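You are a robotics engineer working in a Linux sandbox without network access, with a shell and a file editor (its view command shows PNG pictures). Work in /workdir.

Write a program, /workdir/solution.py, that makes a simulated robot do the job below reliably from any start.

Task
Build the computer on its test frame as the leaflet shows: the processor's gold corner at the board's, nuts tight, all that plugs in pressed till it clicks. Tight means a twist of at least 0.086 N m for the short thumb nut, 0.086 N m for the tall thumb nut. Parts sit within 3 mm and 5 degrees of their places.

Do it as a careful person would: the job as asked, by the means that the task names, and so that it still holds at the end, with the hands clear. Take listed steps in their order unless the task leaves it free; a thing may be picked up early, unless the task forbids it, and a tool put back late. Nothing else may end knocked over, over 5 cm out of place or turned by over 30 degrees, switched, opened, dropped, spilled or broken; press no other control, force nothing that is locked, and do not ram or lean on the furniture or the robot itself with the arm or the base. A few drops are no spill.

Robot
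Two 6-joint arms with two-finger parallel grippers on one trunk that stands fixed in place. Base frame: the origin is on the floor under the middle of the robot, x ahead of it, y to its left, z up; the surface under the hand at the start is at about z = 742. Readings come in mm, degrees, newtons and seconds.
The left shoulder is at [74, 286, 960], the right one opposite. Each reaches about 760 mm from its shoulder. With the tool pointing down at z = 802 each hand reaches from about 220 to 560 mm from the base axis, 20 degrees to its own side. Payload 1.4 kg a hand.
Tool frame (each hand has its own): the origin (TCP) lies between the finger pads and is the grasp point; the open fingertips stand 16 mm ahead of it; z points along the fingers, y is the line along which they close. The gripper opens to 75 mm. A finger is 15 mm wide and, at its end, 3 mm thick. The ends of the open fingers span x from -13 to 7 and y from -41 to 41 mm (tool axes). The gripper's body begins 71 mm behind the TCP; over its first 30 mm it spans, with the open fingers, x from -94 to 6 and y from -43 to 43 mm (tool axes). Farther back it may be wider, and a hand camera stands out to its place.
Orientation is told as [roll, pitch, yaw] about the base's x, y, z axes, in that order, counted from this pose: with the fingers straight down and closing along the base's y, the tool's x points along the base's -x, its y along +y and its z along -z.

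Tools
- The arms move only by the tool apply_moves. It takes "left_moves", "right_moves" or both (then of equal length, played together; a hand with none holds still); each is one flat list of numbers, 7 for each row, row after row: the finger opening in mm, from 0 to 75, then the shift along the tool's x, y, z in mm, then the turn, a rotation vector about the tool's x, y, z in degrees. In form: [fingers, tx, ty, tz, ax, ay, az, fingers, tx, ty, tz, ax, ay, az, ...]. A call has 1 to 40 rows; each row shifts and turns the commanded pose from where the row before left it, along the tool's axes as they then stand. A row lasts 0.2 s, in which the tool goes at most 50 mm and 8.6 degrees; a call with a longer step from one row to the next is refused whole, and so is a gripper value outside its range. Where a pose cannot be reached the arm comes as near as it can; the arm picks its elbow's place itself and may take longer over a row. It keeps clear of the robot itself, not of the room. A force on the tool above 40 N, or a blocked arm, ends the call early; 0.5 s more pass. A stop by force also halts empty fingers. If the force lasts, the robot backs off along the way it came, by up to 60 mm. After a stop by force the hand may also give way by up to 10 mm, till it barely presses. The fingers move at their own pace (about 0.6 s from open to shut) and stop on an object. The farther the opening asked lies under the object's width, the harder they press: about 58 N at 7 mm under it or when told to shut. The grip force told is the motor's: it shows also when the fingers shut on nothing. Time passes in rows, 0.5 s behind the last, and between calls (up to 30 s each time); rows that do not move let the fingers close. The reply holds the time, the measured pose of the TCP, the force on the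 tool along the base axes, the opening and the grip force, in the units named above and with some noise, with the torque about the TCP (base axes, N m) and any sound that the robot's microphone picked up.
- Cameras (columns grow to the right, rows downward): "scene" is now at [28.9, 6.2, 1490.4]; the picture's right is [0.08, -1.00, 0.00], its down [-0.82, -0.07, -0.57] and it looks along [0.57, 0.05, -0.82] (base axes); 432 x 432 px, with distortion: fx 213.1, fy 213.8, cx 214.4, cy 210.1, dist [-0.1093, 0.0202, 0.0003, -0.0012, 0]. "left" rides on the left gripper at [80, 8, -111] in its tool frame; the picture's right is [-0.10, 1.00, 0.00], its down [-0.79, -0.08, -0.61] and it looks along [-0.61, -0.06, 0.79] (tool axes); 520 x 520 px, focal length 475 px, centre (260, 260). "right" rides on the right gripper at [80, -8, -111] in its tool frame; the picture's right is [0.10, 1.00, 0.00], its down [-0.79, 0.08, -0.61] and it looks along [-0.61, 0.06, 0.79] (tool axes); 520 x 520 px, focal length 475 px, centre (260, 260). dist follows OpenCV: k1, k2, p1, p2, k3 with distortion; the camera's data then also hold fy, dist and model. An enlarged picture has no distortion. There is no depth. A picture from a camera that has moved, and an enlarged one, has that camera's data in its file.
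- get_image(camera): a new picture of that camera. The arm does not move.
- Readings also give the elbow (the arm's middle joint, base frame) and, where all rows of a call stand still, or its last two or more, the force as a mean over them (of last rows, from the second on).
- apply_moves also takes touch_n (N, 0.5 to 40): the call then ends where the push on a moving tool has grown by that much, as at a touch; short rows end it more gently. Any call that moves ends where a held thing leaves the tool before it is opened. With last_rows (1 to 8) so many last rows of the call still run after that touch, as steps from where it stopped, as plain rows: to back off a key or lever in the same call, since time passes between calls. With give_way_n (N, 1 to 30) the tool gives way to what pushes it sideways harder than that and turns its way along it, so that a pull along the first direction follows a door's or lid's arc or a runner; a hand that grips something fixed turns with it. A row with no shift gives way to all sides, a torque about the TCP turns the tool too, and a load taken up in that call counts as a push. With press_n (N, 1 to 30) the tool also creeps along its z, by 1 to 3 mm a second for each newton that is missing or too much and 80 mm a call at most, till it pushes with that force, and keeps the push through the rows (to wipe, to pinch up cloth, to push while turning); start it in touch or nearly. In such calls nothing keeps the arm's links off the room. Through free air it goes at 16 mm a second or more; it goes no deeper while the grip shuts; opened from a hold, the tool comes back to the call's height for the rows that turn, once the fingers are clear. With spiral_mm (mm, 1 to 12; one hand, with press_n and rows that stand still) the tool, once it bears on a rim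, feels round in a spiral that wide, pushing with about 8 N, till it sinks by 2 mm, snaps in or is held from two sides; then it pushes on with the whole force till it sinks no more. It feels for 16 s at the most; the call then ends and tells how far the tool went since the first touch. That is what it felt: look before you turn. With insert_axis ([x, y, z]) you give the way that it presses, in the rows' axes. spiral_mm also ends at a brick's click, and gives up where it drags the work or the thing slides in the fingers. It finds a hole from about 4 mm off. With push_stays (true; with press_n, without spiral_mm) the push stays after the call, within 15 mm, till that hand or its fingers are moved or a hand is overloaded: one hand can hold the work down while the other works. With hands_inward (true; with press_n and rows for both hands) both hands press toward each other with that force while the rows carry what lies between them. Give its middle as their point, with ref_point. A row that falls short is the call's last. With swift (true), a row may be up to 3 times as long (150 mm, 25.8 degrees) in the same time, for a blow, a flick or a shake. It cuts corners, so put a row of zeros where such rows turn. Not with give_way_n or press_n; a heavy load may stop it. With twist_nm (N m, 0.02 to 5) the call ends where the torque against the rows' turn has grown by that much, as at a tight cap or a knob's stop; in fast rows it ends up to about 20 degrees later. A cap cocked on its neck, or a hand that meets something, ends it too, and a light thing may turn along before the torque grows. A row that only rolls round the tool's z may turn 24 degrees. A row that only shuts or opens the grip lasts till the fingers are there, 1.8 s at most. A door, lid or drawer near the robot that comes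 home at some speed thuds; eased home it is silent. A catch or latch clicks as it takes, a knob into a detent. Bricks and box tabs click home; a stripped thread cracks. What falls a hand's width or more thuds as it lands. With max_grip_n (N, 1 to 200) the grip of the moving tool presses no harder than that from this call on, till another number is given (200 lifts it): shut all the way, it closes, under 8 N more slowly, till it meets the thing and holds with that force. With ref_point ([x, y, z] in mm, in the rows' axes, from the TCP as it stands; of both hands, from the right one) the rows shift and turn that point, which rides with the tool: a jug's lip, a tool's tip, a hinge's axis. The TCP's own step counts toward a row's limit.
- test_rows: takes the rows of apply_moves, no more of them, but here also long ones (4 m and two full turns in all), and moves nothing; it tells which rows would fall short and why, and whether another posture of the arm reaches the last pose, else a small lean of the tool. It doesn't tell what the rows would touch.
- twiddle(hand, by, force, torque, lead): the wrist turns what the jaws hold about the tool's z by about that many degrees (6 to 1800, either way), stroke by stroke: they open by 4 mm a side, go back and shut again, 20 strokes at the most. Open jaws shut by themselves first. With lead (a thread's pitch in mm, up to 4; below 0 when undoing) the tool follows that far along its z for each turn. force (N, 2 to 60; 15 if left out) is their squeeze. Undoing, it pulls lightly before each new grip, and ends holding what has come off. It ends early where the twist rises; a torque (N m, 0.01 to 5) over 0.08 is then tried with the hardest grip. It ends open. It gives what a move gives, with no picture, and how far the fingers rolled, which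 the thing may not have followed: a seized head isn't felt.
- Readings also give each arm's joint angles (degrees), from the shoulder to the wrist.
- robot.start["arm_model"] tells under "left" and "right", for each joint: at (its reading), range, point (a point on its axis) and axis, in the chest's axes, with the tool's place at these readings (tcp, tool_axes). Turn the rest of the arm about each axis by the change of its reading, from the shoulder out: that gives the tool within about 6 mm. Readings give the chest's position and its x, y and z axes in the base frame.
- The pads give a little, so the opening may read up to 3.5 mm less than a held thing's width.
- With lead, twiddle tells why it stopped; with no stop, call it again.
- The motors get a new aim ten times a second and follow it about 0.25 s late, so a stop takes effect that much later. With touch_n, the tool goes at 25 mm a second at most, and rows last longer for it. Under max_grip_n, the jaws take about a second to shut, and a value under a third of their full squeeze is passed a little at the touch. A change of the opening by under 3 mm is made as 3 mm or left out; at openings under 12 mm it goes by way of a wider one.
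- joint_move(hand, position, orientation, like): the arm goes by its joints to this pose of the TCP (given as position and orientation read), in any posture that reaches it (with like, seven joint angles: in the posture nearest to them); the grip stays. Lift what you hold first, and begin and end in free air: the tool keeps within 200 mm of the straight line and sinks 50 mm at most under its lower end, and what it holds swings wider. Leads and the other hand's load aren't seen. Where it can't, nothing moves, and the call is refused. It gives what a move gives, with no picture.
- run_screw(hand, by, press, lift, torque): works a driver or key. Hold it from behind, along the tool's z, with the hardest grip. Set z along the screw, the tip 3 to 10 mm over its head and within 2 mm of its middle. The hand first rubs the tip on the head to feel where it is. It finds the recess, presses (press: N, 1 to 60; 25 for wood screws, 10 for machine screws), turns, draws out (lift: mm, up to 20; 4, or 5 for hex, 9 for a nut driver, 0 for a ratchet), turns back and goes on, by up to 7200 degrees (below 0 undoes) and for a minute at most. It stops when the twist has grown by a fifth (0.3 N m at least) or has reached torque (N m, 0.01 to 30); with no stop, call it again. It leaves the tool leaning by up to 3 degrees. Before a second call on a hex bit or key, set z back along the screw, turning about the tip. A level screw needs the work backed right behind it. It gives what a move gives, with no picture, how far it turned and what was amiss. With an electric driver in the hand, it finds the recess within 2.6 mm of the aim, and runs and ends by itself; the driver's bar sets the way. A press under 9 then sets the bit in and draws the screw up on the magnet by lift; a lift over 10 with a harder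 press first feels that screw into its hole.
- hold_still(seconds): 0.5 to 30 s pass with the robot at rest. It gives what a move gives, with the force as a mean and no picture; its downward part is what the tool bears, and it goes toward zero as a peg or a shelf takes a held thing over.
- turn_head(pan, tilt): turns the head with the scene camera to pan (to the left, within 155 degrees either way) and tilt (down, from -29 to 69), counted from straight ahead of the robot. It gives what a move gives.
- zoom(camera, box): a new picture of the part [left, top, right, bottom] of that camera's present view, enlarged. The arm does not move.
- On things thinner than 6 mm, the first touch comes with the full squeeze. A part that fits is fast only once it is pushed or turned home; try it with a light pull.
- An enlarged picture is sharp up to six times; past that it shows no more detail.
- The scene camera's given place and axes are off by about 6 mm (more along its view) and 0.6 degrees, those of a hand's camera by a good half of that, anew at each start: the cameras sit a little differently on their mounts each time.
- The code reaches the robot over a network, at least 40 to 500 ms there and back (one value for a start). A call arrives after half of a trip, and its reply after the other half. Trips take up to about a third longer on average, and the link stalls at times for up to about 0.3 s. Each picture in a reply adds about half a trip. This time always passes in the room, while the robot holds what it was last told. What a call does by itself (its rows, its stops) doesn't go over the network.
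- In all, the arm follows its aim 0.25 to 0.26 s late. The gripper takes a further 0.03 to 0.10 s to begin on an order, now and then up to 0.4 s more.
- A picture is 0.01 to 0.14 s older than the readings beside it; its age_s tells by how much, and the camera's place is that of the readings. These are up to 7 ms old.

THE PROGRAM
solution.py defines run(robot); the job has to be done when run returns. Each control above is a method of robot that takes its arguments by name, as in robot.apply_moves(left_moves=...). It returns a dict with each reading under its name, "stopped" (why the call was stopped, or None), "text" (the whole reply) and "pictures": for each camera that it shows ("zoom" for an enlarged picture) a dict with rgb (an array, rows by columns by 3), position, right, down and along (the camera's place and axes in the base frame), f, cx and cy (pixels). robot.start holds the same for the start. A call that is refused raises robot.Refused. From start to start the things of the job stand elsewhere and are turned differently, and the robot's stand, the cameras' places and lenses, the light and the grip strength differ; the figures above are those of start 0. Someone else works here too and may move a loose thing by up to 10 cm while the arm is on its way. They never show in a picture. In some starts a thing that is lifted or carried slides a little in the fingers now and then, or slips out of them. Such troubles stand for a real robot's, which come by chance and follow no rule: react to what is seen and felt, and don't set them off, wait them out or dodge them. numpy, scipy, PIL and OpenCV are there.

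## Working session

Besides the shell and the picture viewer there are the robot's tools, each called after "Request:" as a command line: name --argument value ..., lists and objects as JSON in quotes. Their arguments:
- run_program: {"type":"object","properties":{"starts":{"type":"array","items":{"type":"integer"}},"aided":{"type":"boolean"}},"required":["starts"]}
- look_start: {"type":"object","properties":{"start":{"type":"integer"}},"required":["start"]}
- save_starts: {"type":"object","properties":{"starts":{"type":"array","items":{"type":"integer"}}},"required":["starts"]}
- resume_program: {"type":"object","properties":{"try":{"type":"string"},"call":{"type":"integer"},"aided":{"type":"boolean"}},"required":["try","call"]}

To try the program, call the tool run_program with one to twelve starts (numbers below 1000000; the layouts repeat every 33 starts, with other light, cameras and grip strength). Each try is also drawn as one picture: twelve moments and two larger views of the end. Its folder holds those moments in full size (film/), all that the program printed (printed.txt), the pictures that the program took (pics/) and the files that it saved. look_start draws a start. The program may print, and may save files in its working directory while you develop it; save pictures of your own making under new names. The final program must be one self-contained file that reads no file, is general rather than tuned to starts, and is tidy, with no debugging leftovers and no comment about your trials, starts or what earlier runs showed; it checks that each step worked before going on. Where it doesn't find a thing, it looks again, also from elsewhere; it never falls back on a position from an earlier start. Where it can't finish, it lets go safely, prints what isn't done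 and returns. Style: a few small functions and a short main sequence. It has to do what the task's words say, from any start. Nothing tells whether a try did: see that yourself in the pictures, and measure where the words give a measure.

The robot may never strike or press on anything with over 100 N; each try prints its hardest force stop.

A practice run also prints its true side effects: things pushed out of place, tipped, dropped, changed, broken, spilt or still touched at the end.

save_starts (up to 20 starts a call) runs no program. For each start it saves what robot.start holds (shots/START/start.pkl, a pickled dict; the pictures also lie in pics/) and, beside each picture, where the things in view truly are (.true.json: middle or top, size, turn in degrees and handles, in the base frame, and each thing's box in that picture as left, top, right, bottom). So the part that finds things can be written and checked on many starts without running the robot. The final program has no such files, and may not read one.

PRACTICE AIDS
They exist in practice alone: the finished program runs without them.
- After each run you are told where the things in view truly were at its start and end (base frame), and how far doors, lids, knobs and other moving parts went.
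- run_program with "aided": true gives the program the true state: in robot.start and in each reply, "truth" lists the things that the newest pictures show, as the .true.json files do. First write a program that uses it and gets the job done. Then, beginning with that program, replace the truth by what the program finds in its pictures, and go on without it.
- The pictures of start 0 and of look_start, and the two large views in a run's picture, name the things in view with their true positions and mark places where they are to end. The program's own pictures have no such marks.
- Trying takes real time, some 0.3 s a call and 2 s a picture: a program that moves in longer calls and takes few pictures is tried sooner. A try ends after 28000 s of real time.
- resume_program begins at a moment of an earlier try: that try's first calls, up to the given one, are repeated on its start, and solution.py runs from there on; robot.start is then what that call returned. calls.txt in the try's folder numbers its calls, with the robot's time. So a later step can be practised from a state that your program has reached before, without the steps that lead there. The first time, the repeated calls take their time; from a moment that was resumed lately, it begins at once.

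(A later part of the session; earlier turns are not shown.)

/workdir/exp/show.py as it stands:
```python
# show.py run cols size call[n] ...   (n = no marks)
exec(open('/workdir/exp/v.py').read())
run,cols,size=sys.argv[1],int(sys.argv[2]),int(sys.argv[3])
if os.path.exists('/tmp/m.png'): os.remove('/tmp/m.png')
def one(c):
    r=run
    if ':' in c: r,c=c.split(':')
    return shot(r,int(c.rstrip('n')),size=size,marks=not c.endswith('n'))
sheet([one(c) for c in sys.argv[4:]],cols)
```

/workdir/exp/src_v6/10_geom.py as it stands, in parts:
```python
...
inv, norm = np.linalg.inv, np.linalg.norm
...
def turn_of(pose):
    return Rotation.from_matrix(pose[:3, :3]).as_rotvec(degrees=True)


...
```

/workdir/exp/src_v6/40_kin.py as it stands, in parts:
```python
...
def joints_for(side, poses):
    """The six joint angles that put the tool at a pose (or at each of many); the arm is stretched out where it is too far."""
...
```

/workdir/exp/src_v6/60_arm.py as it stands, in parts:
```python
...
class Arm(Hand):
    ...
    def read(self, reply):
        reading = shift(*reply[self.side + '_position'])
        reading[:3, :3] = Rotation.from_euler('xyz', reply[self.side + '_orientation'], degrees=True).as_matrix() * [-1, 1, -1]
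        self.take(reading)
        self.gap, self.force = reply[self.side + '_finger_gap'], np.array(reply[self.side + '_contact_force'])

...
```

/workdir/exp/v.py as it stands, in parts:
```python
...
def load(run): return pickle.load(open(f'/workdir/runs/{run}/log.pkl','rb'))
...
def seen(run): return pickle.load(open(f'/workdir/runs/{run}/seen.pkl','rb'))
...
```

Request:
run_program --starts '[2,14,18,9]' --aided true

```text
start 2: the program ran to its end; ended at 3053 s after 1508 calls; force stops 1, the hardest at 40 N; side effects: none; picture: runs/027_start2/film.png
truly, at the start (base frame, mm): test frame middle [429.0, 19.0, 758.0], turned 83.0 degrees; main board middle [428.0, 312.0, 779.0], turned -91.0 degrees; processor middle [197.0, 261.0, 758.0], turned -1.0 degrees; finned cooler middle [207.0, -175.0, 765.0], turned -46.0 degrees; power supply middle [390.0, -354.0, 788.0], turned -90.0 degrees; short thumb nut middle [223.0, 408.0, 756.0], turned -171.0 degrees; tall thumb nut middle [304.0, 390.0, 769.0], turned -91.0 degrees; memory module middle [375.0, -192.0, 766.0], turned -90.0 degrees; solid state drive middle [520.0, -193.0, 798.0], turned -90.0 degrees; aerial middle [535.0, -298.0, 802.0], turned -90.0 degrees; tall thumb nut middle [305.0, 309.0, 755.0], turned -177.0 degrees; memory module middle [375.0, -234.0, 766.0], turned -90.0 degrees; solid state drive middle [520.0, -238.0, 798.0], turned -90.0 degrees; aerial middle [535.0, -353.0, 802.0], turned -90.0 degrees; graphics card middle [375.0, -281.0, 782.0], turned -90.0 degrees; cooler fan middle [188.0, -359.0, 754.0], turned -103.0 degrees
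truly, at the end (base frame, mm): test frame middle [381.0, 20.0, 758.0], turned 83.0 degrees; main board middle [370.0, -19.0, 779.0], turned 82.0 degrees; finned cooler middle [384.0, -9.0, 789.0], turned -98.0 degrees; power supply middle [392.0, 145.0, 790.0], turned -98.0 degrees; short thumb nut middle [222.0, 411.0, 755.0], turned 99.0 degrees; tall thumb nut middle [428.0, -14.0, 795.0], turned -86.0 degrees; memory module middle [376.0, -66.0, 783.0], turned -98.0 degrees; solid state drive middle [344.0, 101.0, 800.0], turned -97.0 degrees; aerial middle [263.0, -111.0, 816.0], turned -112.0 degrees; tall thumb nut middle [339.0, -2.0, 795.0], turned 84.0 degrees; memory module middle [392.0, 51.0, 783.0], turned -98.0 degrees; solid state drive middle [427.0, 90.0, 800.0], turned -97.0 degrees; aerial middle [300.0, 173.0, 816.0], turned -25.0 degrees; graphics card middle [367.0, -103.0, 799.0], turned 83.0 degrees; cooler fan middle [384.0, -9.0, 807.0], turned -98.0 degrees; wireless card middle [328.0, -35.0, 779.0], turned 83.0 degrees
1 the short thumb nut is not as it was

start 14: the program ran to its end; ended at 2663 s after 1387 calls; force stops 0; side effects: none; picture: runs/027_start14/film.png
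truly, at the start (base frame, mm): test frame middle [528.0, -42.0, 758.0], turned -180.0 degrees; main board middle [584.0, 281.0, 779.0], turned -86.0 degrees; processor middle [358.0, 211.0, 758.0], turned 4.0 degrees; finned cooler middle [387.0, -238.0, 765.0], turned 0.0 degrees; power supply middle [540.0, -354.0, 788.0], turned -90.0 degrees; short thumb nut middle [325.0, 360.0, 756.0], turned -52.0 degrees; tall thumb nut middle [455.0, 348.0, 769.0], turned -86.0 degrees; memory module middle [525.0, -192.0, 766.0], turned -90.0 degrees; solid state drive middle [670.0, -193.0, 798.0], turned -90.0 degrees; aerial middle [685.0, -298.0, 802.0], turned -90.0 degrees; short thumb nut middle [336.0, 315.0, 756.0], turned 162.0 degrees; tall thumb nut middle [467.0, 259.0, 755.0], turned 142.0 degrees; memory module middle [525.0, -234.0, 766.0], turned -90.0 degrees; solid state drive middle [670.0, -238.0, 798.0], turned -90.0 degrees; aerial middle [685.0, -353.0, 802.0], turned -90.0 degrees; graphics card middle [525.0, -281.0, 782.0], turned -90.0 degrees
truly, at the end (base frame, mm): test frame middle [466.0, 43.0, 758.0], turned 178.0 degrees; main board middle [505.0, 37.0, 779.0], turned 178.0 degrees; finned cooler middle [493.0, 50.0, 789.0], turned -3.0 degrees; power supply middle [339.0, 43.0, 790.0], turned -2.0 degrees; tall thumb nut middle [492.0, 5.0, 795.0], turned 143.0 degrees; memory module middle [551.0, 47.0, 783.0], turned -3.0 degrees; solid state drive middle [388.0, -1.0, 800.0], turned -3.0 degrees; aerial middle [606.0, -63.0, 816.0], turned -17.0 degrees; short thumb nut middle [577.0, -42.0, 774.0], turned -156.0 degrees; tall thumb nut middle [495.0, 95.0, 795.0], turned 7.0 degrees; memory module middle [433.0, 52.0, 783.0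], turned -3.0 degrees; solid state drive middle [391.0, 83.0, 800.0], turned -2.0 degrees; aerial middle [320.0, -51.0, 816.0], turned 16.0 degrees; graphics card middle [590.0, 42.0, 799.0], turned 177.0 degrees; cooler fan middle [493.0, 50.0, 807.0], turned 88.0 degrees; wireless card middle [525.0, -4.0, 779.0], turned -3.0 degrees

start 18: the program ran to its end; ended at 2046 s after 1084 calls; force stops 0; side effects: none; picture: runs/027_start18/film.png
truly, at the start (base frame, mm): test frame middle [419.0, -38.0, 758.0], turned -90.0 degrees; main board middle [473.0, 238.0, 779.0], turned -92.0 degrees; processor middle [241.0, 190.0, 758.0], turned -2.0 degrees; finned cooler middle [216.0, -233.0, 765.0], turned 93.0 degrees; power supply middle [388.0, -394.0, 788.0], turned -90.0 degrees; short thumb nut middle [236.0, 370.0, 750.0], turned 91.0 degrees; tall thumb nut middle [341.0, 364.0, 748.0], turned -143.0 degrees; memory module middle [372.0, -233.0, 766.0], turned -90.0 degrees; solid state drive middle [517.0, -232.0, 798.0], turned -90.0 degrees; aerial middle [533.0, -337.0, 802.0], turned -90.0 degrees; tall thumb nut middle [331.0, 278.0, 755.0], turned 88.0 degrees; memory module middle [372.0, -275.0, 766.0], turned -90.0 degrees; solid state drive middle [517.0, -277.0, 798.0], turned -90.0 degrees; aerial middle [533.0, -392.0, 802.0], turned -90.0 degrees; graphics card middle [372.0, -322.0, 782.0], turned -90.0 degrees; cooler fan middle [214.0, -350.0, 755.0], turned 161.0 degrees
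truly, at the end (base frame, mm): test frame middle [375.0, -31.0, 758.0], turned -88.0 degrees; main board middle [378.0, 10.0, 779.0], turned -88.0 degrees; finned cooler middle [367.0, -2.0, 789.0], turned 92.0 degrees; power supply middle [384.0, -156.0, 790.0], turned -88.0 degrees; tall thumb nut middle [321.0, -4.0, 795.0], turned 8.0 degrees; memory module middle [365.0, 55.0, 783.0], turned -88.0 degrees; solid state drive middle [424.0, -106.0, 800.0], turned -88.0 degrees; aerial middle [470.0, 117.0, 816.0], turned -28.0 degrees; short thumb nut middle [303.0, -39.0, 774.0], turned 81.0 degrees; tall thumb nut middle [411.0, -1.0, 795.0], turned -85.0 degrees; memory module middle [368.0, -63.0, 783.0], turned -88.0 degrees; solid state drive middle [340.0, -108.0, 800.0], turned -88.0 degrees; aerial middle [479.0, -170.0, 816.0], turned -44.0 degrees; graphics card middle [367.0, 94.0, 799.0], turned -88.0 degrees; cooler fan middle [367.0, -2.0, 807.0], turned -178.0 degrees; wireless card middle [417.0, 33.0, 780.0], turned -89.0 degrees

start 9: the program ran to its end; ended at 441 s after 234 calls; force stops 0; side effects: wpc board is still touched; picture: runs/027_start9/film.png
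truly, at the start (base frame, mm): test frame middle [512.0, 2.0, 758.0], turned -92.0 degrees; main board middle [618.0, 293.0, 779.0], turned -91.0 degrees; processor middle [386.0, 244.0, 758.0], turned -1.0 degrees; finned cooler middle [358.0, -304.0, 765.0], turned -140.0 degrees; power supply middle [540.0, -354.0, 788.0], turned -90.0 degrees; short thumb nut middle [379.0, 361.0, 756.0], turned -11.0 degrees; tall thumb nut middle [404.0, 419.0, 748.0], turned -124.0 degrees; memory module middle [525.0, -192.0, 766.0], turned -90.0 degrees; solid state drive middle [670.0, -193.0, 798.0], turned -90.0 degrees; aerial middle [685.0, -298.0, 802.0], turned -90.0 degrees; short thumb nut middle [328.0, 318.0, 750.0], turned -14.0 degrees; tall thumb nut middle [500.0, 341.0, 755.0], turned -146.0 degrees; memory module middle [525.0, -234.0, 766.0], turned -90.0 degrees; solid state drive middle [670.0, -238.0, 798.0], turned -90.0 degrees; graphics card middle [525.0, -281.0, 782.0], turned -90.0 degrees; cooler fan middle [339.0, -110.0, 749.0], turned -107.0 degrees
truly, at the end (base frame, mm): test frame middle [424.0, 31.0, 758.0], turned -90.0 degrees; main board middle [160.0, 543.0, 990.0], turned -50.0 degrees; processor middle [386.0, 244.0, 758.0], turned -1.0 degrees; finned cooler middle [358.0, -304.0, 765.0], turned -140.0 degrees; power supply middle [540.0, -353.0, 788.0], turned -90.0 degrees; tall thumb nut middle [404.0, 419.0, 748.0], turned -124.0 degrees; memory module middle [525.0, -192.0, 766.0], turned -90.0 degrees; solid state drive middle [670.0, -193.0, 798.0], turned -90.0 degrees; aerial middle [685.0, -298.0, 802.0], turned -90.0 degrees; memory module middle [525.0, -234.0, 766.0], turned -90.0 degrees; solid state drive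 middle [670.0, -238.0, 798.0], turned -90.0 degrees; aerial middle [685.0, -353.0, 802.0], turned -90.0 degrees; graphics card middle [525.0, -281.0, 782.0], turned -90.0 degrees; cooler fan middle [379.0, -205.0, 755.0], turned -90.0 degrees; boot stick middle [494.0, 241.0, 773.0], turned -91.0 degrees; card holder middle [535.0, -277.0, 757.0], turned -90.0 degrees
0 there is no place for the main board
rn action(bench, *arguments)
  File "solution.py", line 2264, in stand_down
    put_aside(bench, arm.load)
    ~~~~~~~~~^^^^^^^^^^^^^^^^^
  File "solution.py", line 1956, in put_aside
    way = Planner(bench, part).to_rest(kept_free)
  File "solution.py", line 1634, in to_rest
    raise Trouble(f'there is no place for the {self.part.name}')
<run_path>.Trouble: there is no place for the main board
```

```bash
cd /workdir && for s in 2 14 18 9; do echo "== $s"; grep -h "STEP\| way \|TROUBLE\|aside\|shove\|FAILED" runs/027_start$s/trace.txt | sed 's/np.float64//g; s/np.int64//g; s/array//g; s/  */ /g' | cut -c1-150 | grep -v "STEP" | grep -B1 -A1 "TROUBLE\|aside\|shove\|FAILED" | head -60; done; cat exp/tr.sh; cat exp/sum.py
```

```text
== 2
89 t215 way [('left', (10), ([15.2, -0. , -0.8]), 4), ('right', (16), ([-5.4, 1.4, 30.3]), 110)] 10.3 [286.5 -81.8 763.6]
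92 t242 TROUBLE the short thumb nut is not as it was
112 t270 way [('left', (10), ([16.2, 0. , -0.9]), 4), ('right', (16), ([-5.1, -1.4, 29.4]), 110)] 11.34 [286.4 -81.7 763.5]
115 t298 TROUBLE the short thumb nut is not as it was
145 t338 way [('left', (10), ([15.2, 0. , -0.8]), 4), ('right', (16), ([-6.2, -1.7, 28.9]), 115)] 12.32 [286.5 -81.6 763.4]
148 t364 TROUBLE the short thumb nut is not as it was
182 t445 way [('left', (10), ([15.2, 0. , -0.8]), 4), ('right', (16), ([-9.3, 0. , 28.4]), 126)] 12.74 [288.1 -82.3 763.4]
185 t474 TROUBLE the short thumb nut is not as it was
205 t502 way [('left', (10), ([15.2, -0. , -0.8]), 5), ('right', (16), ([-5.1, -1.4, 29.4]), 110)] 10.58 [288.2 -82.3 763.4]
208 t528 TROUBLE the short thumb nut is not as it was
208 t528 FAILED 1 the short thumb nut is not as it was
228 t554 way [('left', (10), ([13.3, 7.7, 0.5]), 30), ('right', (16), ([-3.8, -1. , 29.8]), 104)] 13.06 [454.9 17. 763.7]
--
361 t845 way [('left', (37), ([ 0. , 0. , 17.9]), 0)] 2.4 [385.6 -6.8 767.4]
382 t883 TROUBLE stopped in row 6 (left hand): the force on the tool passed its limit at 40 N (the readings are from after the stop); the commanded po
385 t887 way [('left', (35.8), ([ 0.6, -2.5, 17.1]), 1)] 6.48 [390. 305. 748.3]
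--
435 t989 way [('right', (12), ([13., -0., -5.]), 25), ('left', (12), ([-2.9, 0.8, 27. ]), 100)] 8.65 [336.7 34.8 765.6]
518 t1116 TROUBLE the beeper did not go into its seat
521 t1121 way [('left', (11.1), ([-2.8, 0.7, 28.5]), 11)] 0.46 [337. 34. 765.7]
591 t1222 TROUBLE the beeper did not go into its seat
594 t1227 way [('left', (10.9), ([-2.8, 0.6, 28.4]), 11)] 4.32 [374. 297. 748.4]
--
944 t1978 way [('left', (16), ([ 2.3, 0.6, 46. ]), 15)] 1.38 [430.3 -12. 774.3]
1037 t2192 aside power supply
1060 t2252 way [('right', (60), ([ 0. , 32.2, 20.2]), 39), ('left', (60), ([ 0. , -28.7, 23. ]), 36)] 8.85 [385.4 -5.8 799.8]
1071 t2268 TROUBLE stopped in row 3 (right hand): the arm was blocked (forearm on something outside); the commanded pose is now the measured one
1085 t2275 way [('right', (60), ([ 0. , 32.2, 20.2]), 39), ('left', (60), ([ -0. , -28.7, 23. ]), 37)] 9.64 [385.4 -6.2 799.9]
1097 t2296 TROUBLE stopped in row 3 (right hand): the arm was blocked (forearm on something outside); the commanded pose is now the measured one
1111 t2303 way [('right', (60), ([ 0. , 25.6, 23.3]), 14)] 7.4 [ 230. -207. 748.8]
--
1431 t2932 way [('right', (9.75), ([-0. , -5.2, 76.1]), 25)] 1.62 [301.3 176. 761.9]
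1477 t3003 TROUBLE the aerial did not go into its seat
1479 t3006 way [('right', (9.4), ([-0.3, -1.4, 72.5]), 31)] 0.91 [299.8 175.9 761.9]
== 14
29 t87 aside beeper
85 t211 way [('left', (44.7), ([12. , -0.6, 18. ]), 15)] 5.37 [504. 30.8 764. ]
--
1267 t2476 way [('right', (11.25), ([-0. , -7.9, 44.4]), 40)] 2.7 [317. -55.7 761.8]
1335 t2580 TROUBLE the aerial did not go into its seat
1337 t2583 way [('right', (11.0), ([-0. , -8.3, 47.8]), 32)] 1.04 [316.9 -56.1 761.8]
== 18
770 t1555 way [('right', (60), ([ 0. , -18.5, 25.2]), 5)] 6.15 [365.5 -6.7 799.7]
771 t1569 TROUBLE a pose was out of reach
788 t1576 way [('right', (60), ([ -0. , -18.5, 25.2]), 5)] 6.18 [365.4 -6.8 799.7]
798 t1590 TROUBLE a pose was out of reach
802 t1594 way [('right', (59.7), ([ -0. , -17.4, 26.1]), 6)] 5.24 [ 238. -247. 748.3]
== 9
27 t82 aside cooler fan
126 t262 way [('left', (44.7), ([12. , -2.2, 18.5]), 20)] 5.75 [420.4 68.4 764.2]
187 t341 TROUBLE the main board did not go into its seat
190 t346 aside main board
190 t346 TROUBLE there is no place for the main board
192 t353 aside main board
192 t353 TROUBLE there is no place for the main board
212 t393 aside main board
212 t393 TROUBLE there is no place for the main board
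213 t399 aside main board
213 t399 TROUBLE there is no place for the main board
213 t399 FAILED 0 there is no place for the main board
213 t399 aside main board
213 t399 TROUBLE there is no place for the main board
214 t406 aside main board
214 t406 TROUBLE there is no place for the main board
215 t409 aside main board
215 t409 TROUBLE there is no place for the main board
233 t438 aside main board
233 t438 TROUBLE there is no place for the main board
234 t441 aside main board
234 t441 TROUBLE there is no place for the main board
# tr.sh run [from] [to] [level]   level 0: notes only, 1: + moves, 2: + fits
awk -v a=${2:-0} -v b=${3:-99999} -v l=${4:-0} '$1>=a && $1<=b { if ($3=="~" && l<2 && !($0 ~ / 0\.0 \[/ && l==1)) next; if ($3=="." && l<1 && $0 !~ /stop|ound|reach|twid/) next; print }' /workdir/runs/$1/trace.txt | sed -e "s/ [a-z]* joints allow[^]]*]//g; s/\[ */[/g; s/  */ /g; s/\. / /g; s/\.\]/]/g; s/ \]/]/g; s/-0 /0 /g; s/ apply//; s/np\.[a-z]*64//g" | cut -c1-${W:-200}
# sum.py run... : one line per run: steps with pecks, snap force, troubles
import sys,re
for run in sys.argv[1:]:
    out=[]; 
    for l in open(f'/workdir/runs/{run}/trace.txt'):
        w=l.split()
        if len(w)<3: continue
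        if w[2]=='STEP': out.append([w[3]+':'+(w[4][:4] if w[4] not in('short','tall') else w[4][0]+'n')+'@'+w[0]]); p=0
        elif not out: out.append(['start'])
        if w[2]=='way': out[-1].append(''.join(x[0] for x in re.findall(r"'(left|right)'",l)))
        if w[2]=='pecked': out[-1].append('.')
        if w[2]=='pressed': f=w[3]; out[-1].append('!' if f=='30' else '')
        if 'heard' in l:
            h=l.split('heard:')[1].strip(); out[-1].append('<%s>'%h.replace(' ',''))
        if w[2]=='TROUBLE':
            t=' '.join(w[3:]); key=next((v for k,v in (('left the tool','SLIP'),('not where','NW'),('not in sight','NS'),('did not go','NOGO'),('missed','MISS'),('out of reach','REACH'),('no place','NOPL'),('no way','NOWAY'),('caught','CAUGHT'),('force','FORCE'),('tight','TIGHT'),('click','NOCLICK'),('not sit','NOSIT')) if k in t),t[:30])
            out[-1].append(' %s@%s '%(key,w[0]))
    print(run,' | '.join(o[0]+' '+''.join(o[1:]) for o in out).replace('  ',' ')+'\n')
```

```bash
cd /workdir && python exp/sum.py 027_start2 027_start14 027_start18 027_start9; python exp/pk.py 027_start9 0; W=170 bash exp/tr.sh 027_start9 126 160 2
```

```text
027_start2 start | 0:main@54 l. | 1:sn@82 lr the short thumb nut is not as @92 lr the short thumb nut is not as @115 lr the short thumb nut is not as @148 lr the short thumb nut is not as @185 lr the short thumb nut is not as @208 | 2:sn@222 lr. | 3:proc@338 ll FORCE@382 ll. | 4:beep@428 rl......... NOGO@518 l......... NOGO@591 llr...<snapstopssofar:1,thehardestat40N> | 5:wire@673 l.<snapstopssofar:1,thehardestat40N> | 6:coin@704 l.<snapstopssofar:1,thehardestat40N>. | 7:memo@742 r.<snapstopssofar:1,thehardestat40N> | 8:memo@773 r...<snapstopssofar:1,thehardestat40N> | 9:finn@809 r. | 10:tn@845 l.. | 11:tn@936 l. | 12:cool@1031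 rl stopped in row 3 (right hand):@1071 rl stopped in row 3 (right hand):@1097 rr.<snapstopssofar:3,thehardestat40N> | 13:grap@1177 rllr.<snapstopssofar:3,thehardestat40N> | 14:powe@1270 r. | 15:soli@1310 r.<snapstopssofar:3,thehardestat40N> | 16:soli@1338 r..<snapstopssofar:3,thehardestat40N> | 17:boot@1372 l.<snapstopssofar:3,thehardestat40N> | 18:aeri@1402 r.<snapstopssofar:3,thehardestat40N> | 19:aeri@1431 r......... NOGO@1477 r......<snapstopssofar:3,thehardestat40N>. | 20:end@1508 

027_start14 start | 0:main@85 l.. | 1:sn@116 lr......... | 2:sn@323 lr.. | 3:proc@431 l. | 4:beep@458 lr.<snap> | 5:wire@510 l.<snap> | 6:coin@539 l.....<snap>. | 7:memo@601 r..<snap> | 8:memo@634 r.<snap> | 9:finn@665 r. | 10:tn@701 l. | 11:tn@822 lr. | 12:cool@935 r..<snap> | 13:grap@975 rllr.<snap> | 14:powe@1068 r. | 15:soli@1106 r.<snap> | 16:soli@1139 r.<snap> | 17:boot@1169 l.....<snap> | 18:aeri@1234 r..<snap> | 19:aeri@1267 r......... NOGO@1335 r......<snap> | 20:end@1387 

027_start18 start | 0:main@55 l. | 1:sn@85 l. | 2:sn@178 lr. | 3:proc@303 l.. | 4:beep@337 rl..<snap> | 5:wire@390 l.<snap> | 6:coin@421 l.<snap>. | 7:memo@461 r.<snap> | 8:memo@493 r.<snap> | 9:finn@525 r. | 10:tn@559 r. | 11:tn@653 lr.. | 12:cool@763 r REACH@771 r REACH@798 rr.<snap> | 13:grap@858 r.<snap> | 14:powe@889 r. | 15:soli@927 r....<snap> | 16:soli@965 r.<snap> | 17:boot@993 l.<snap> | 18:aeri@1016 r.<snap> | 19:aeri@1047 r...<snap> | 20:end@1084 

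027_start9 start | 0:main@126 l......... NOGO@187 NOPL@190 NOPL@192 NOPL@212 NOPL@213 NOPL@213 NOPL@214 NOPL@215 NOPL@233 NOPL@234 


0 main boa: 142(-8.4,18.3,34.5|544.4,-73.0,-178.0) 145(-9.1,-1.5,9.1|526.9,-92.3,-202.0) * 151(10.8,-2.4,6.3|541.6,-105.9,-204.0) * 154(10.4,-1.8,6.3|541.5,-104.5,-204.0) * 157(11.9,0.1,6.3|543.6,-103.6,-204.0) 160(12.7,-1.5,7.1|542.3,-105.2,-204.0) * 166(9.9,-2.1,6.7|540.1,-104.6,-204.0) * 169(12.4,3.6,5.9|542.0,-102.3,-204.0) * 172(9.9,-7.2,6.4|536.1,-107.8,-204.0) 175(8.9,-7.6,7.6|536.8,-107.1,-203.0) * 181(9.6,3.1,6.8|543.9,-100.1,-203.0) * 184(9.7,4.8,9.1|545.2,-98.5,-201.0) * 187(9.5,0.7,8.6|542.7,-101.6,-202.0)
126 t262 ~ 126 frame 0.59 [1.2 -0.3 0.5 -0.1 0 0.2] 0.1s
126 t262 ~ 126 right tray 0.52 [-0.4 0.1 0 0 0 -0.1] 0.1s
126 t262 STEP 0 main board
126 t262 STATE 0
126 t262 way [('left', (44.7), array([12 , -2.2, 18.5]), 20)] 5.75 [420.4 68.4 764.2]
127 t272  r n31 p[152.2 -519.6 1002.2] F[0.9 -1 1.1] g22.4
128 t275  l n10 p[604.6 277.1 815.7] F[-13.3 0.5 -0.7] g55.4
129 t275 ~ 129 main board 0.64 [0.7 -0.1 0.4 0 -0.1 -0] 0.3s
129 t275 ~ 129 left tray 0.61 [0 0 0 0 0 -0] 0.2s
130 t275 ~ 130 main board 0.63 [0 0.1 0.1 0 0 0] 0.2s
131 t276  l n2 p[606.1 281.4 790.5] F[-0.9 -0.2 -0.4] g55.4
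132 t276 ~ 132 main board 0.60 [0.2 1.4 0.3 0.1 -0.1 0.1] 0.1s
133 t278  l n2 p[605.9 280.7 782.7] F[-5.2 0.8 0.5] g55.4
134 t278 ~ 134 main board 0.61 [-0.1 -0.3 -0.3 0 0 0] 0.1s
134 t278 grasp off [-0.6 0.3 0.5 -0.1 0.1 0.1]
135 t280  l n1 p[606.3 280.9 782.5] F[3.3 -0.7 2] g44.2
136 t281  l n5 p[605.5 280.7 827.7] F[-1.3 -0.1 -5.2] g44.2
137 t285  l n15 p[436.4 62.5 816.8] F[-2.2 5.5 -1.6] g43.9
138 t285 ~ 138 frame 0.84 [-1.4 -2.9 1.1 -0.2 0 -0.2] 0.1s
138 t285 ~ 138 left tray 0.74 [0.6 -0.5 -1.7 -0.2 0.2 -0] 0.0s
138 t285 watcher 2.18 [101.3 -350.5 120.9]
139 t293  r n33 p[472.6 -158.5 867.3] F[-2.1 1 0.3] g74.9
140 t293 ~ 140 frame 0.44 [-1.9 1.7 0.5 0.1 0.1 0] 0.2s
140 t293 ~ 140 left tray 0.47 [-0.3 0.2 -0.1 0 0 0] 0.1s
142 t293 ~ 141 frame 0.51 [-0.1 0.3 -0.1 0 0 -0] 0.2s
142 t293 ~ 142 frame 0.85 [0 0 0.1 0 0 -0] 0.1s
142 t293 ~ 141 main board 0.54 0.41 [-0.1 -0.4 0.4 1.1 29.2 0.6] 1.3s
142 t293 off [-8.4 18.3 34.5 -26 3.2 1.9]
143 t297  l n6 p[409.1 65.2 789.1] F[1.8 1.2 2.3] g44.2
145 t297 ~ 144 frame 0.53 [0 0.1 0 0 0 0] 0.2s
145 t297 ~ 145 frame 0.46 [-0.7 -0.9 1.1 -0.1 0 -0.1] 0.1s
145 t297 ~ 144 main board 0.54 0.49 [-0.6 0 0.6 0.2 1.3 0.1] 1.4s
145 t297 off [-9.1 -1.5 9.1 -1.6 2.1 1.3]
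146 t299  l n1 p[409.5 65.6 788.7] F[0.7 6.1 -2] g43.9
147 t300  l n1 p[408.7 54.7 789.5] F[-0.3 3.3 1.1] g44.2
148 t301  l n1 p[408.8 50 789.8] F[-2.6 2.6 0.3] g43.9
149 t302  l n6 p[408.5 48.9 786] F[-0.6 0.2 3.8] g43.9
149 t302 pecked [9.1 -1.7 6 -0.1 -1.4 -1.5] [0 0]
151 t302 ~ 150 frame 0.50 [0.1 0.1 -0.1 0 0 0] 0.1s
151 t302 ~ 151 frame 0.44 [0.3 0.8 -0.7 0.1 0 -0.1] 0.2s
151 t302 ~ 150 main board 0.53 0.48 [-0.2 -0.4 -0.2 0 1.4 -0.1] 0.9s
151 t302 off [10.8 -2.4 6.3 -1.5 -1.5 -1.4]
152 t306  l n6 p[409.1 49.2 786.2] F[-0.9 0.3 3.2] g43.9
152 t306 pecked [9.1 -1.1 6.3 -0.1 -2.1 -1.8] [-2.5 1.1]
154 t306 ~ 153 frame 0.51 [0 0.1 0 0 0 0] 0.3s
154 t306 ~ 154 frame 0.35 [0.3 0.5 -0.4 0.1 0 -0] 0.3s
154 t306 ~ 153 main board 0.53 0.48 [-0.3 -0.2 -0.2 0 2 -0.2] 0.9s
154 t306 off [10.4 -1.8 6.3 -2.1 -2.1 -1.8]
155 t309  l n6 p[409.7 46.8 786.6] F[0.9 0.6 5.7] g43.9
155 t309 pecked [11.7 -0.5 6.8 -0.4 -2.2 -2.2] [-2.5 2.2]
157 t309 ~ 156 frame 0.51 [0 0.1 -0.1 0 0 0] 0.2s
157 t309 ~ 157 frame 0.37 [-0.3 -0.3 0.1 0 0 0] 0.3s
157 t309 ~ 156 main board 0.52 0.48 [0.1 -0.1 -0.1 0 1.6 -0.1] 0.9s
157 t309 off [11.9 0.1 6.3 -2 -2.2 -2.2]
158 t312  l n1 p[409 46.9 787.6] F[-0.5 4.2 -0.9] g43.9
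160 t312 ~ 159 frame 0.52 [-0.1 0.1 0 0 0 0] 0.1s
160 t312 ~ 160 frame 0.31 [0.1 0.1 0.4 0 0 -0] 0.3s
160 t312 ~ 159 main board 0.53 0.44 [-0.2 -0.4 -0.5 0 1 -0.2] 1.0s
160 t312 off [12.7 -1.5 7.1 -2 -2.2 -2.6]
```

View /workdir/runs/027_start9/film.png

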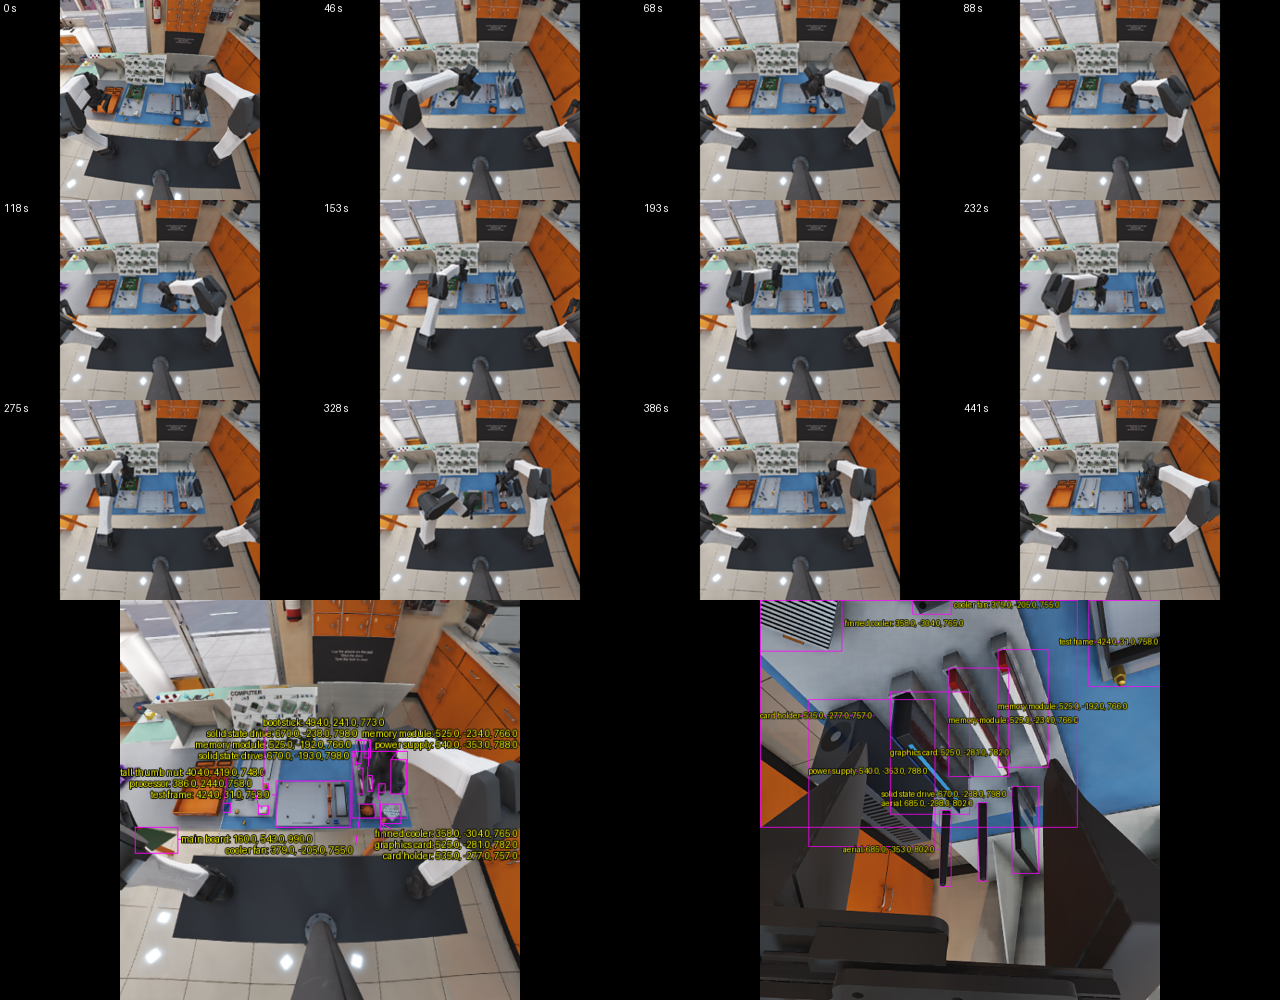

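```bash
cd /workdir && python exp/show.py 027_start9 3 420 138 140 141 142 150 151 && cat > /tmp/a.py <<'EOF'
exec(open('exp/v.py').read())
S=pickle.load(open('runs/027_start9/seen.pkl','rb'))['seen']
for s in S:
    if s['name']=='main board' and 128<s['call']<190:
        H=s['hands'][0][0]; print(s['call'],joints_for('left',H),H[:3,2],H[:3,3],'in hand',turn_of(inv(H)@s['pose']),(inv(H)@s['pose'])[:3,3])
EOF
python /tmp/a.py; W=170 bash exp/tr.sh 027_start9 160 192 1
```

```text
129 [ 2.28 61.9  48.38 49.71 90.14  1.22] [ 0.34 -0.01 -0.94] [603.87 277.77 814.98] in hand [ 116.28 -116.32  -20.2 ] [13.38 14.53 49.49]
130 [ 2.27 61.86 48.41 49.69 90.15  1.22] [ 0.34 -0.01 -0.94] [603.87 277.91 815.14] in hand [ 116.29 -116.31  -20.23] [13.41 14.41 49.66]
132 [ 2.18 63.96 50.01 46.05 90.79  1.17] [ 0.34  0.   -0.94] [605.8  280.6  790.42] in hand [ 116.72 -116.45  -20.89] [ 6.7  11.31 25.93]
134 [ 2.08 64.43 50.85 44.76 90.33  1.15] [ 0.34 -0.01 -0.94] [605.57 280.32 782.79] in hand [ 116.57 -116.29  -20.4 ] [ 3.87 11.77 18.77]
141 [ 34.37  37.15  93.33  31.65 104.69  34.06] [ 0.39  0.04 -0.92] [436.82  64.55 816.43] in hand [ 98.26 -96.94 -42.64] [ 4.99 12.16 17.51]
142 [ 34.37  37.15  93.33  31.65 104.69  34.06] [ 0.39  0.04 -0.92] [436.82  64.55 816.43] in hand [ 98.26 -96.94 -42.64] [ 4.99 12.16 17.51]
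144 [ 43.03  29.24 127.4  -15.49 121.77  33.15] [ 0.75  0.02 -0.66] [409.5   65.6  788.62] in hand [ 97.42 -96.13 -43.43] [ 5.22 12.05 17.11]
145 [ 43.03  29.24 127.4  -15.49 121.77  33.15] [ 0.75  0.02 -0.66] [409.5   65.6  788.62] in hand [ 97.42 -96.13 -43.43] [ 5.22 12.05 17.11]
150 [ 44.16  30.3  128.45 -21.12 119.61  33.09] [ 0.76 -0.05 -0.64] [408.27  47.3  786.37] in hand [ 96.52 -95.27 -44.48] [ 5.51 11.94 16.93]
151 [ 44.16  30.3  128.45 -21.12 119.61  33.09] [ 0.76 -0.05 -0.64] [408.27  47.3  786.37] in hand [ 96.52 -95.27 -44.48] [ 5.51 11.94 16.93]
153 [ 44.17  30.37 130.02 -24.59 119.82  32.36] [ 0.78 -0.06 -0.62] [408.84  48.03 786.39] in hand [ 95.19 -93.94 -45.99] [ 5.86 11.9  16.7 ]
154 [ 44.17  30.37 130.02 -24.59 119.82  32.36] [ 0.78 -0.06 -0.62] [408.84  48.03 786.39] in hand [ 95.19 -93.94 -45.99] [ 5.86 11.9  16.7 ]
156 [ 44.54  31.02 130.76 -27.64 120.71  31.54] [ 0.8  -0.07 -0.6 ] [410.45  46.59 786.16] in hand [ 94.1  -92.87 -47.22] [ 6.04 11.91 16.48]
157 [ 44.54  31.02 130.76 -27.64 120.71  31.54] [ 0.8  -0.07 -0.6 ] [410.45  46.59 786.16] in hand [ 94.1  -92.87 -47.22] [ 6.04 11.91 16.48]
159 [ 45.01  31.04 131.64 -29.45 121.41  31.16] [ 0.81 -0.07 -0.58] [409.04  46.02 786.79] in hand [ 93.59 -92.15 -47.95] [ 6.41 11.75 16.16]
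160 [ 45.01  31.04 131.64 -29.45 121.41  31.16] [ 0.81 -0.07 -0.58] [409.04  46.02 786.79] in hand [ 93.59 -92.15 -47.95] [ 6.41 11.75 16.16]
165 [ 45.67  31.68 132.67 -32.05 123.73  30.91] [ 0.83 -0.05 -0.56] [408.46  48.57 785.84] in hand [ 92.61 -91.13 -49.1 ] [ 6.56 11.73 15.74]
166 [ 45.67  31.68 132.67 -32.05 123.73  30.91] [ 0.83 -0.05 -0.56] [408.46  48.57 785.84] in hand [ 92.61 -91.13 -49.1 ] [ 6.56 11.73 15.74]
168 [ 45.66  32.49 133.49 -35.25 124.42  30.11] [ 0.84 -0.05 -0.54] [410.53  49.81 784.86] in hand [ 91.56 -90.08 -50.22] [ 6.74 11.73 15.38]
169 [ 45.66  32.49 133.49 -35.25 124.42  30.11] [ 0.84 -0.05 -0.54] [410.53  49.81 784.86] in hand [ 91.56 -90.08 -50.22] [ 6.74 11.73 15.38]
171 [ 46.97  32.42 135.49 -38.2  125.9   29.94] [ 0.85 -0.06 -0.52] [403.25  49.24 785.1 ] in hand [ 90.76 -89.21 -51.2 ] [ 6.84 11.75 15.03]
172 [ 46.97  32.42 135.49 -38.2  125.9   29.94] [ 0.85 -0.06 -0.52] [403.25  49.24 785.1 ] in hand [ 90.76 -89.21 -51.2 ] [ 6.84 11.75 15.03]
174 [ 47.09  32.22 135.56 -38.17 126.17  29.69] [ 0.86 -0.05 -0.51] [403.07  49.37 786.31] in hand [ 90.41 -88.65 -51.58] [ 6.18 11.76 16.29]
175 [ 47.09  32.22 135.56 -38.17 126.17  29.69] [ 0.86 -0.05 -0.51] [403.07  49.37 786.31] in hand [ 90.41 -88.65 -51.58] [ 6.18 11.76 16.29]
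180 [ 46.79  34.34 134.73 -41.64 127.57  28.51] [ 0.88 -0.04 -0.48] [412.28  48.83 785.31] in hand [ 88.61 -87.13 -53.15] [ 6.38 11.91 16.44]
181 [ 46.79  34.34 134.73 -41.64 127.57  28.51] [ 0.88 -0.04 -0.48] [412.28  48.83 785.31] in hand [ 88.61 -87.13 -53.15] [ 6.38 11.91 16.44]
183 [ 47.54  35.75 136.15 -47.72 129.67  27.28] [ 0.9  -0.04 -0.43] [413.04  48.55 787.19] in hand [ 84.98 -83.37 -56.83] [ 6.39 11.95 16.65]
184 [ 47.54  35.75 136.15 -47.72 129.67  27.28] [ 0.9  -0.04 -0.43] [413.04  48.55 787.19] in hand [ 84.98 -83.37 -56.83] [ 6.39 11.95 16.65]
186 [ 49.61  39.4  138.51 -58.7  133.88  24.23] [ 0.94 -0.03 -0.35] [408.06  48.76 785.72] in hand [ 82.49 -80.43 -59.71] [ 6.72 11.81 16.55]
187 [ 49.61  39.4  138.51 -58.7  133.88  24.23] [ 0.94 -0.03 -0.35] [408.06  48.76 785.72] in hand [ 82.49 -80.43 -59.71] [ 6.72 11.81 16.55]
160 t312 off [12.7 -1.5 7.1 -2 -2.2 -2.6]
161 t314  l n1 p[408.7 50.4 786.6] F[1.1 -2 -2.2] g43.9
162 t315  l n1 p[408.5 51.4 787.5] F[-0.2 -0.8 -3.6] g43.9
163 t316  l n1 p[408.6 51.5 786.5] F[-0.3 -2.3 -0.4] g43.9
164 t318  l n6 p[409 51.6 785.2] F[-1.6 0.3 2.9] g43.9
164 t318 pecked [6.8 -1.2 5.9 0 -1.5 -1.6] [-2.5 1.7]
166 t318 off [9.9 -2.1 6.7 -1.7 -1.6 -1.8]
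167 t321  l n6 p[410.2 49.3 785.5] F[-1.9 0.2 0.9] g43.9
167 t321 pecked [9.2 0 6.6 -0.2 -1.8 -1.8] [-2.5 2.5]
169 t321 off [12.4 3.6 5.9 -1.8 -1.7 -1.7]
170 t325  l n6 p[402.1 51.3 784.7] F[-1.1 1.6 2] g43.9
170 t325 pecked [10.8 -4.3 6 -0.2 -1.5 -2.2] [-2.5 0.7]
172 t325 off [9.9 -7.2 6.4 -1.6 -1.7 -2.4]
173 t328  l n2 p[405.2 50.1 787.3] F[-2.4 0 -1.5] g43.9
175 t328 off [8.9 -7.6 7.6 -2.1 -1.4 -2.6]
176 t330  l n1 p[407.8 49.5 785.4] F[-3.2 -1.2 -0.1] g43.9
177 t331  l n1 p[408.6 49.9 786.2] F[-2.2 -3.1 -6.3] g43.9
178 t332  l n1 p[411.1 49.6 787.7] F[-2 -3.8 -4.7] g44.2
179 t334  l n6 p[412.4 49.6 784.5] F[-0.5 -2.4 3.5] g43.9
179 t334 pecked [8.6 2.1 6.2 0 -1.2 -1.8] [-2.5 2.5]
181 t334 off [9.6 3.1 6.8 -2.3 -1.4 -1.6]
182 t338  l n6 p[412.8 49.4 786.8] F[-0.5 -3.6 2.2] g43.9
182 t338 pecked [9.1 4.4 8.8 0.9 -1.8 -1.3] [-2.5 2]
184 t338 off [9.7 4.8 9.1 -4.6 -2 -1.6]
185 t341  l n7 p[407.6 49.8 785.4] F[-0.2 -4.4 0.5] g43.9
185 t341 pecked [8.3 0.6 8.5 0.6 -1.5 -1.5] [-2.5 -1.1]
187 t341 off [9.5 0.7 8.6 -3.5 -1.7 -2]
187 t341 TROUBLE the main board did not go into its seat
188 t344  r n1 p[473.6 -159.5 867.6] F[-0.9 0.2 -0.3] g74.9
189 t345  l n4 p[408.5 65.6 823.1] F[2.2 -2 -8.8] g43.9
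190 t346  r n3 p[473.9 -158.6 905.9] F[-4.1 -0.1 -1.9] g74.9
190 t346 aside main board
190 t346 TROUBLE there is no place for the main board
191 t351  r n1 p[474.2 -158.6 906.2] F[1 -1.2 -0.6] g74.9
192 t353  l n3 p[409.6 71.5 861.7] F[0.5 -1.2 -6.4] g43.9
192 t353 aside main board
192 t353 TROUBLE there is no place for the main board
```

View /tmp/m.png

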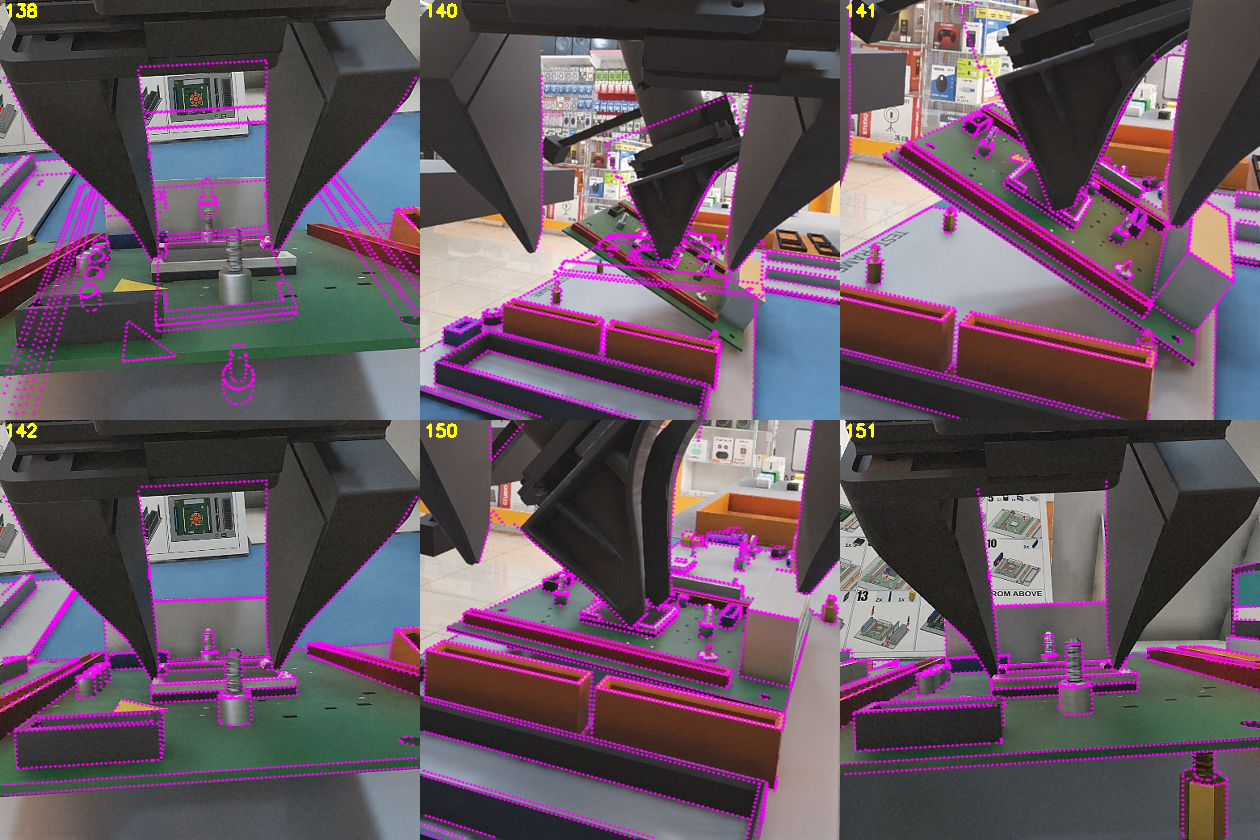

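```bash
cd /workdir && for r in $(ls -d runs/02[1-7]_*); do [ -f $r/trace.txt ] || continue; awk -v r=$r '/STEP 0 /{on=1} /STEP 1 /{on=0} on&&/ way /{w=$0} on&&/   off /&&!d{d=1; o=$0} END{if(w)print r,w,"|",o}' $r/trace.txt | sed 's/np.float64//g; s/array//g; s/  */ /g; s/runs.//' | cut -c1-200; done; grep -h "main board" runs/027_start14/trace.txt | grep "~" | head -14 | sed 's/  */ /g'
```

```text
021_start0 39 t77 way [('left', (44.7), ([ 10.8, -11.7, 17.4]), 5)] 1.63 [425.8 69.6 764.7] | 59 t115 off [ 2.5 -0.2 24.1 0.2 -0.2 -0.3]
021_start4 73 t143 way [('left', (44.7), ([12. , -3.5, 18. ]), 25)] 2.98 [440.4 60.7 764.5] | 91 t176 off [ 5.2 -1.4 27.6 -0.5 -1.2 -0.3]
021_start7 47 t95 way [('left', (44.7), ([12. , -3.5, 18. ]), 25)] 2.71 [381.5 61. 764.7] | 64 t130 off [ 0.5 6.7 33.5 2.5 -1.6 0.8]
021_start9 66 t122 way [('left', (44.7), ([12. , -3.5, 18. ]), 25)] 2.78 [424.9 66.6 764.7] | 84 t153 off [ 3.8 8.6 27.6 0.2 -0.4 -0.5]
022_start1 41 t92 way [('left', (44.7), ([ 14.1, -11.7, 15.3]), 10)] 1.8 [345.3 35.9 764.7] | 62 t135 off [10. -4.8 22. -1. -3.4 0.1]
022_start11 324 t574 way [('left', (44.7), ([12. , -3.5, 18. ]), 27)] 12.83 [333. 29. 743.7] | 
022_start3 279 t467 way [('right', (44.7), ([ 14.1, -11.7, 15.3]), 10)] 5.75 [551.8 -61.9 764.5] | 
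022_start5 71 t173 way [('left', (44.7), ([ 9.5, -11.7, 17.3]), 10)] 2.75 [379.9 -24. 764.7] | 92 t216 off [ 1.8 -4.5 22.5 -0.2 0.3 -0.4]
023_start10 82 t205 way [('left', (44.7), ([12. , -3.5, 18. ]), 25)] 5.19 [435.2 200.9 765. ] | 100 t247 off [-3.1 -3.6 25.6 -0.4 0.5 0.2]
023_start11 129 t266 way [('left', (44.7), ([12. , -3.5, 18. ]), 25)] 4.8 [437.6 36.4 764.8] | 145 t298 off [ 3.8 -3.5 22.7 -0.6 0.5 -0.2]
023_start2 56 t136 way [('left', (44.7), ([ 14.5, -11.7, 17.3]), 10)] 1.96 [367.2 -1.3 764.6] | 72 t172 off [-3.4 -5.1 28.2 -1.2 0.6 0. ]
023_start3 132 t225 way [('left', (45.2), ([ 8.7, -11.7, 17.6]), 11)] 0.3 [391.5 -26.3 764.8] | 103 t199 off [ 1.6 -6.9 24.7 -0.6 0.4 0.1]
025_start14 84 t187 way [('left', (44.7), ([12. , -3.5, 18. ]), 25)] 6.98 [500.6 20.8 764.6] | 101 t217 off [-0.2 -6. 26.4 -0.5 0.7 0. ]
025_start18 55 t124 way [('left', (24.0), ([ 6.8, 72.4, 36.2]), 5)] 3.29 [376.7 4.5 764.8] | 71 t152 off [ 0.9 -2.2 23.3 -0.3 -0.2 -0.2]
025_start19 111 t234 way [('left', (44.7), ([ 14.8, -11.7, 19.3]), 10)] 4.53 [ 376. -107.1 764.8] | 127 t266 off [ 3.7 -3.5 25.8 -0.6 0.7 0.1]
025_start2 53 t130 way [('left', (24.0), ([ 9.4, 72.4, 38.2]), 5)] 2.51 [367.4 -16.3 764.6] | 70 t168 off [-3.4 -1.1 29.3 -0.9 0.5 -0.1]
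027_start14 85 t211 way [('left', (44.7), ([12. , -0.6, 18. ]), 15)] 5.37 [504. 30.8 764. ] | 102 t245 off [ 0.7 -1.1 24.3 -0.9 0.1 -0.3]
027_start18 55 t134 way [('left', (44.7), ([ 12. , -11.7, 19.5]), 0)] 2.12 [377.2 4.3 764. ] | 73 t167 off [ 1.3 -2.8 25.2 -0.5 -0.5 -0.7]
027_start2 54 t142 way [('left', (44.7), ([ 12. , -11.7, 19.5]), 0)] 2.24 [370.3 -16.8 763.8] | 70 t179 off [-2.5 -4.6 26.4 -1.5 -0.1 0.3]
027_start9 126 t262 way [('left', (44.7), ([12. , -2.2, 18.5]), 20)] 5.75 [420.4 68.4 764.2] | 142 t293 off [ -8.4 18.3 34.5 -26. 3.2 1.9]
22 t63 ~ 22 main board 0.43 [ 1.6 2.3 0.2 0.1 0. -0.1] 0.1s
25 t73 ~ 25 main board 0.40 [-0.2 0. -0.1 0. 0. 0. ] 0.3s
34 t104 ~ 34 main board 0.51 [-2.4 0.5 3.1 0.6 -0.1 0.1] 0.3s
83 t209 ~ 83 main board 0.48 [-2.1 1.2 -0.3 0. 0. 0.3] 0.1s
88 t225 ~ 88 main board 0.48 [ 1.2 2.4 1. 0.3 -0.1 -0.1] 0.3s
89 t225 ~ 89 main board 0.49 [ 0. 0. -0. 0. 0. -0.] 0.1s
91 t227 ~ 91 main board 0.46 [-0. 0.2 -0. 0. -0. -0. ] 0.3s
93 t229 ~ 93 main board 0.47 [-0. -2.3 -0. 0.1 -0. -0.2] 0.5s
102 t245 ~ 101 main board 0.50 0.49 [-0.1 -0.2 -0.1 0.1 0. -0.3] 0.9s
105 t249 ~ 104 main board 0.47 0.49 [-0.1 -0.3 -0.1 0. -0. -0. ] 0.7s
108 t253 ~ 107 main board 0.48 0.49 [-0. -0.1 0. 0.6 -0. -0. ] 0.7s
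111 t256 ~ 110 main board 0.49 0.51 [-0.1 -0. -0.2 0.2 -0. 0.1] 0.7s
116 t262 ~ 115 main board 0.47 0.50 [-0.2 -0.1 -0.4 -0. -0.4 -0. ] 0.4s
163 t372 ~ 163 main board 0.57 [ 0.2 0. 0.8 -0.1 0. -0. ] 0.1s
```

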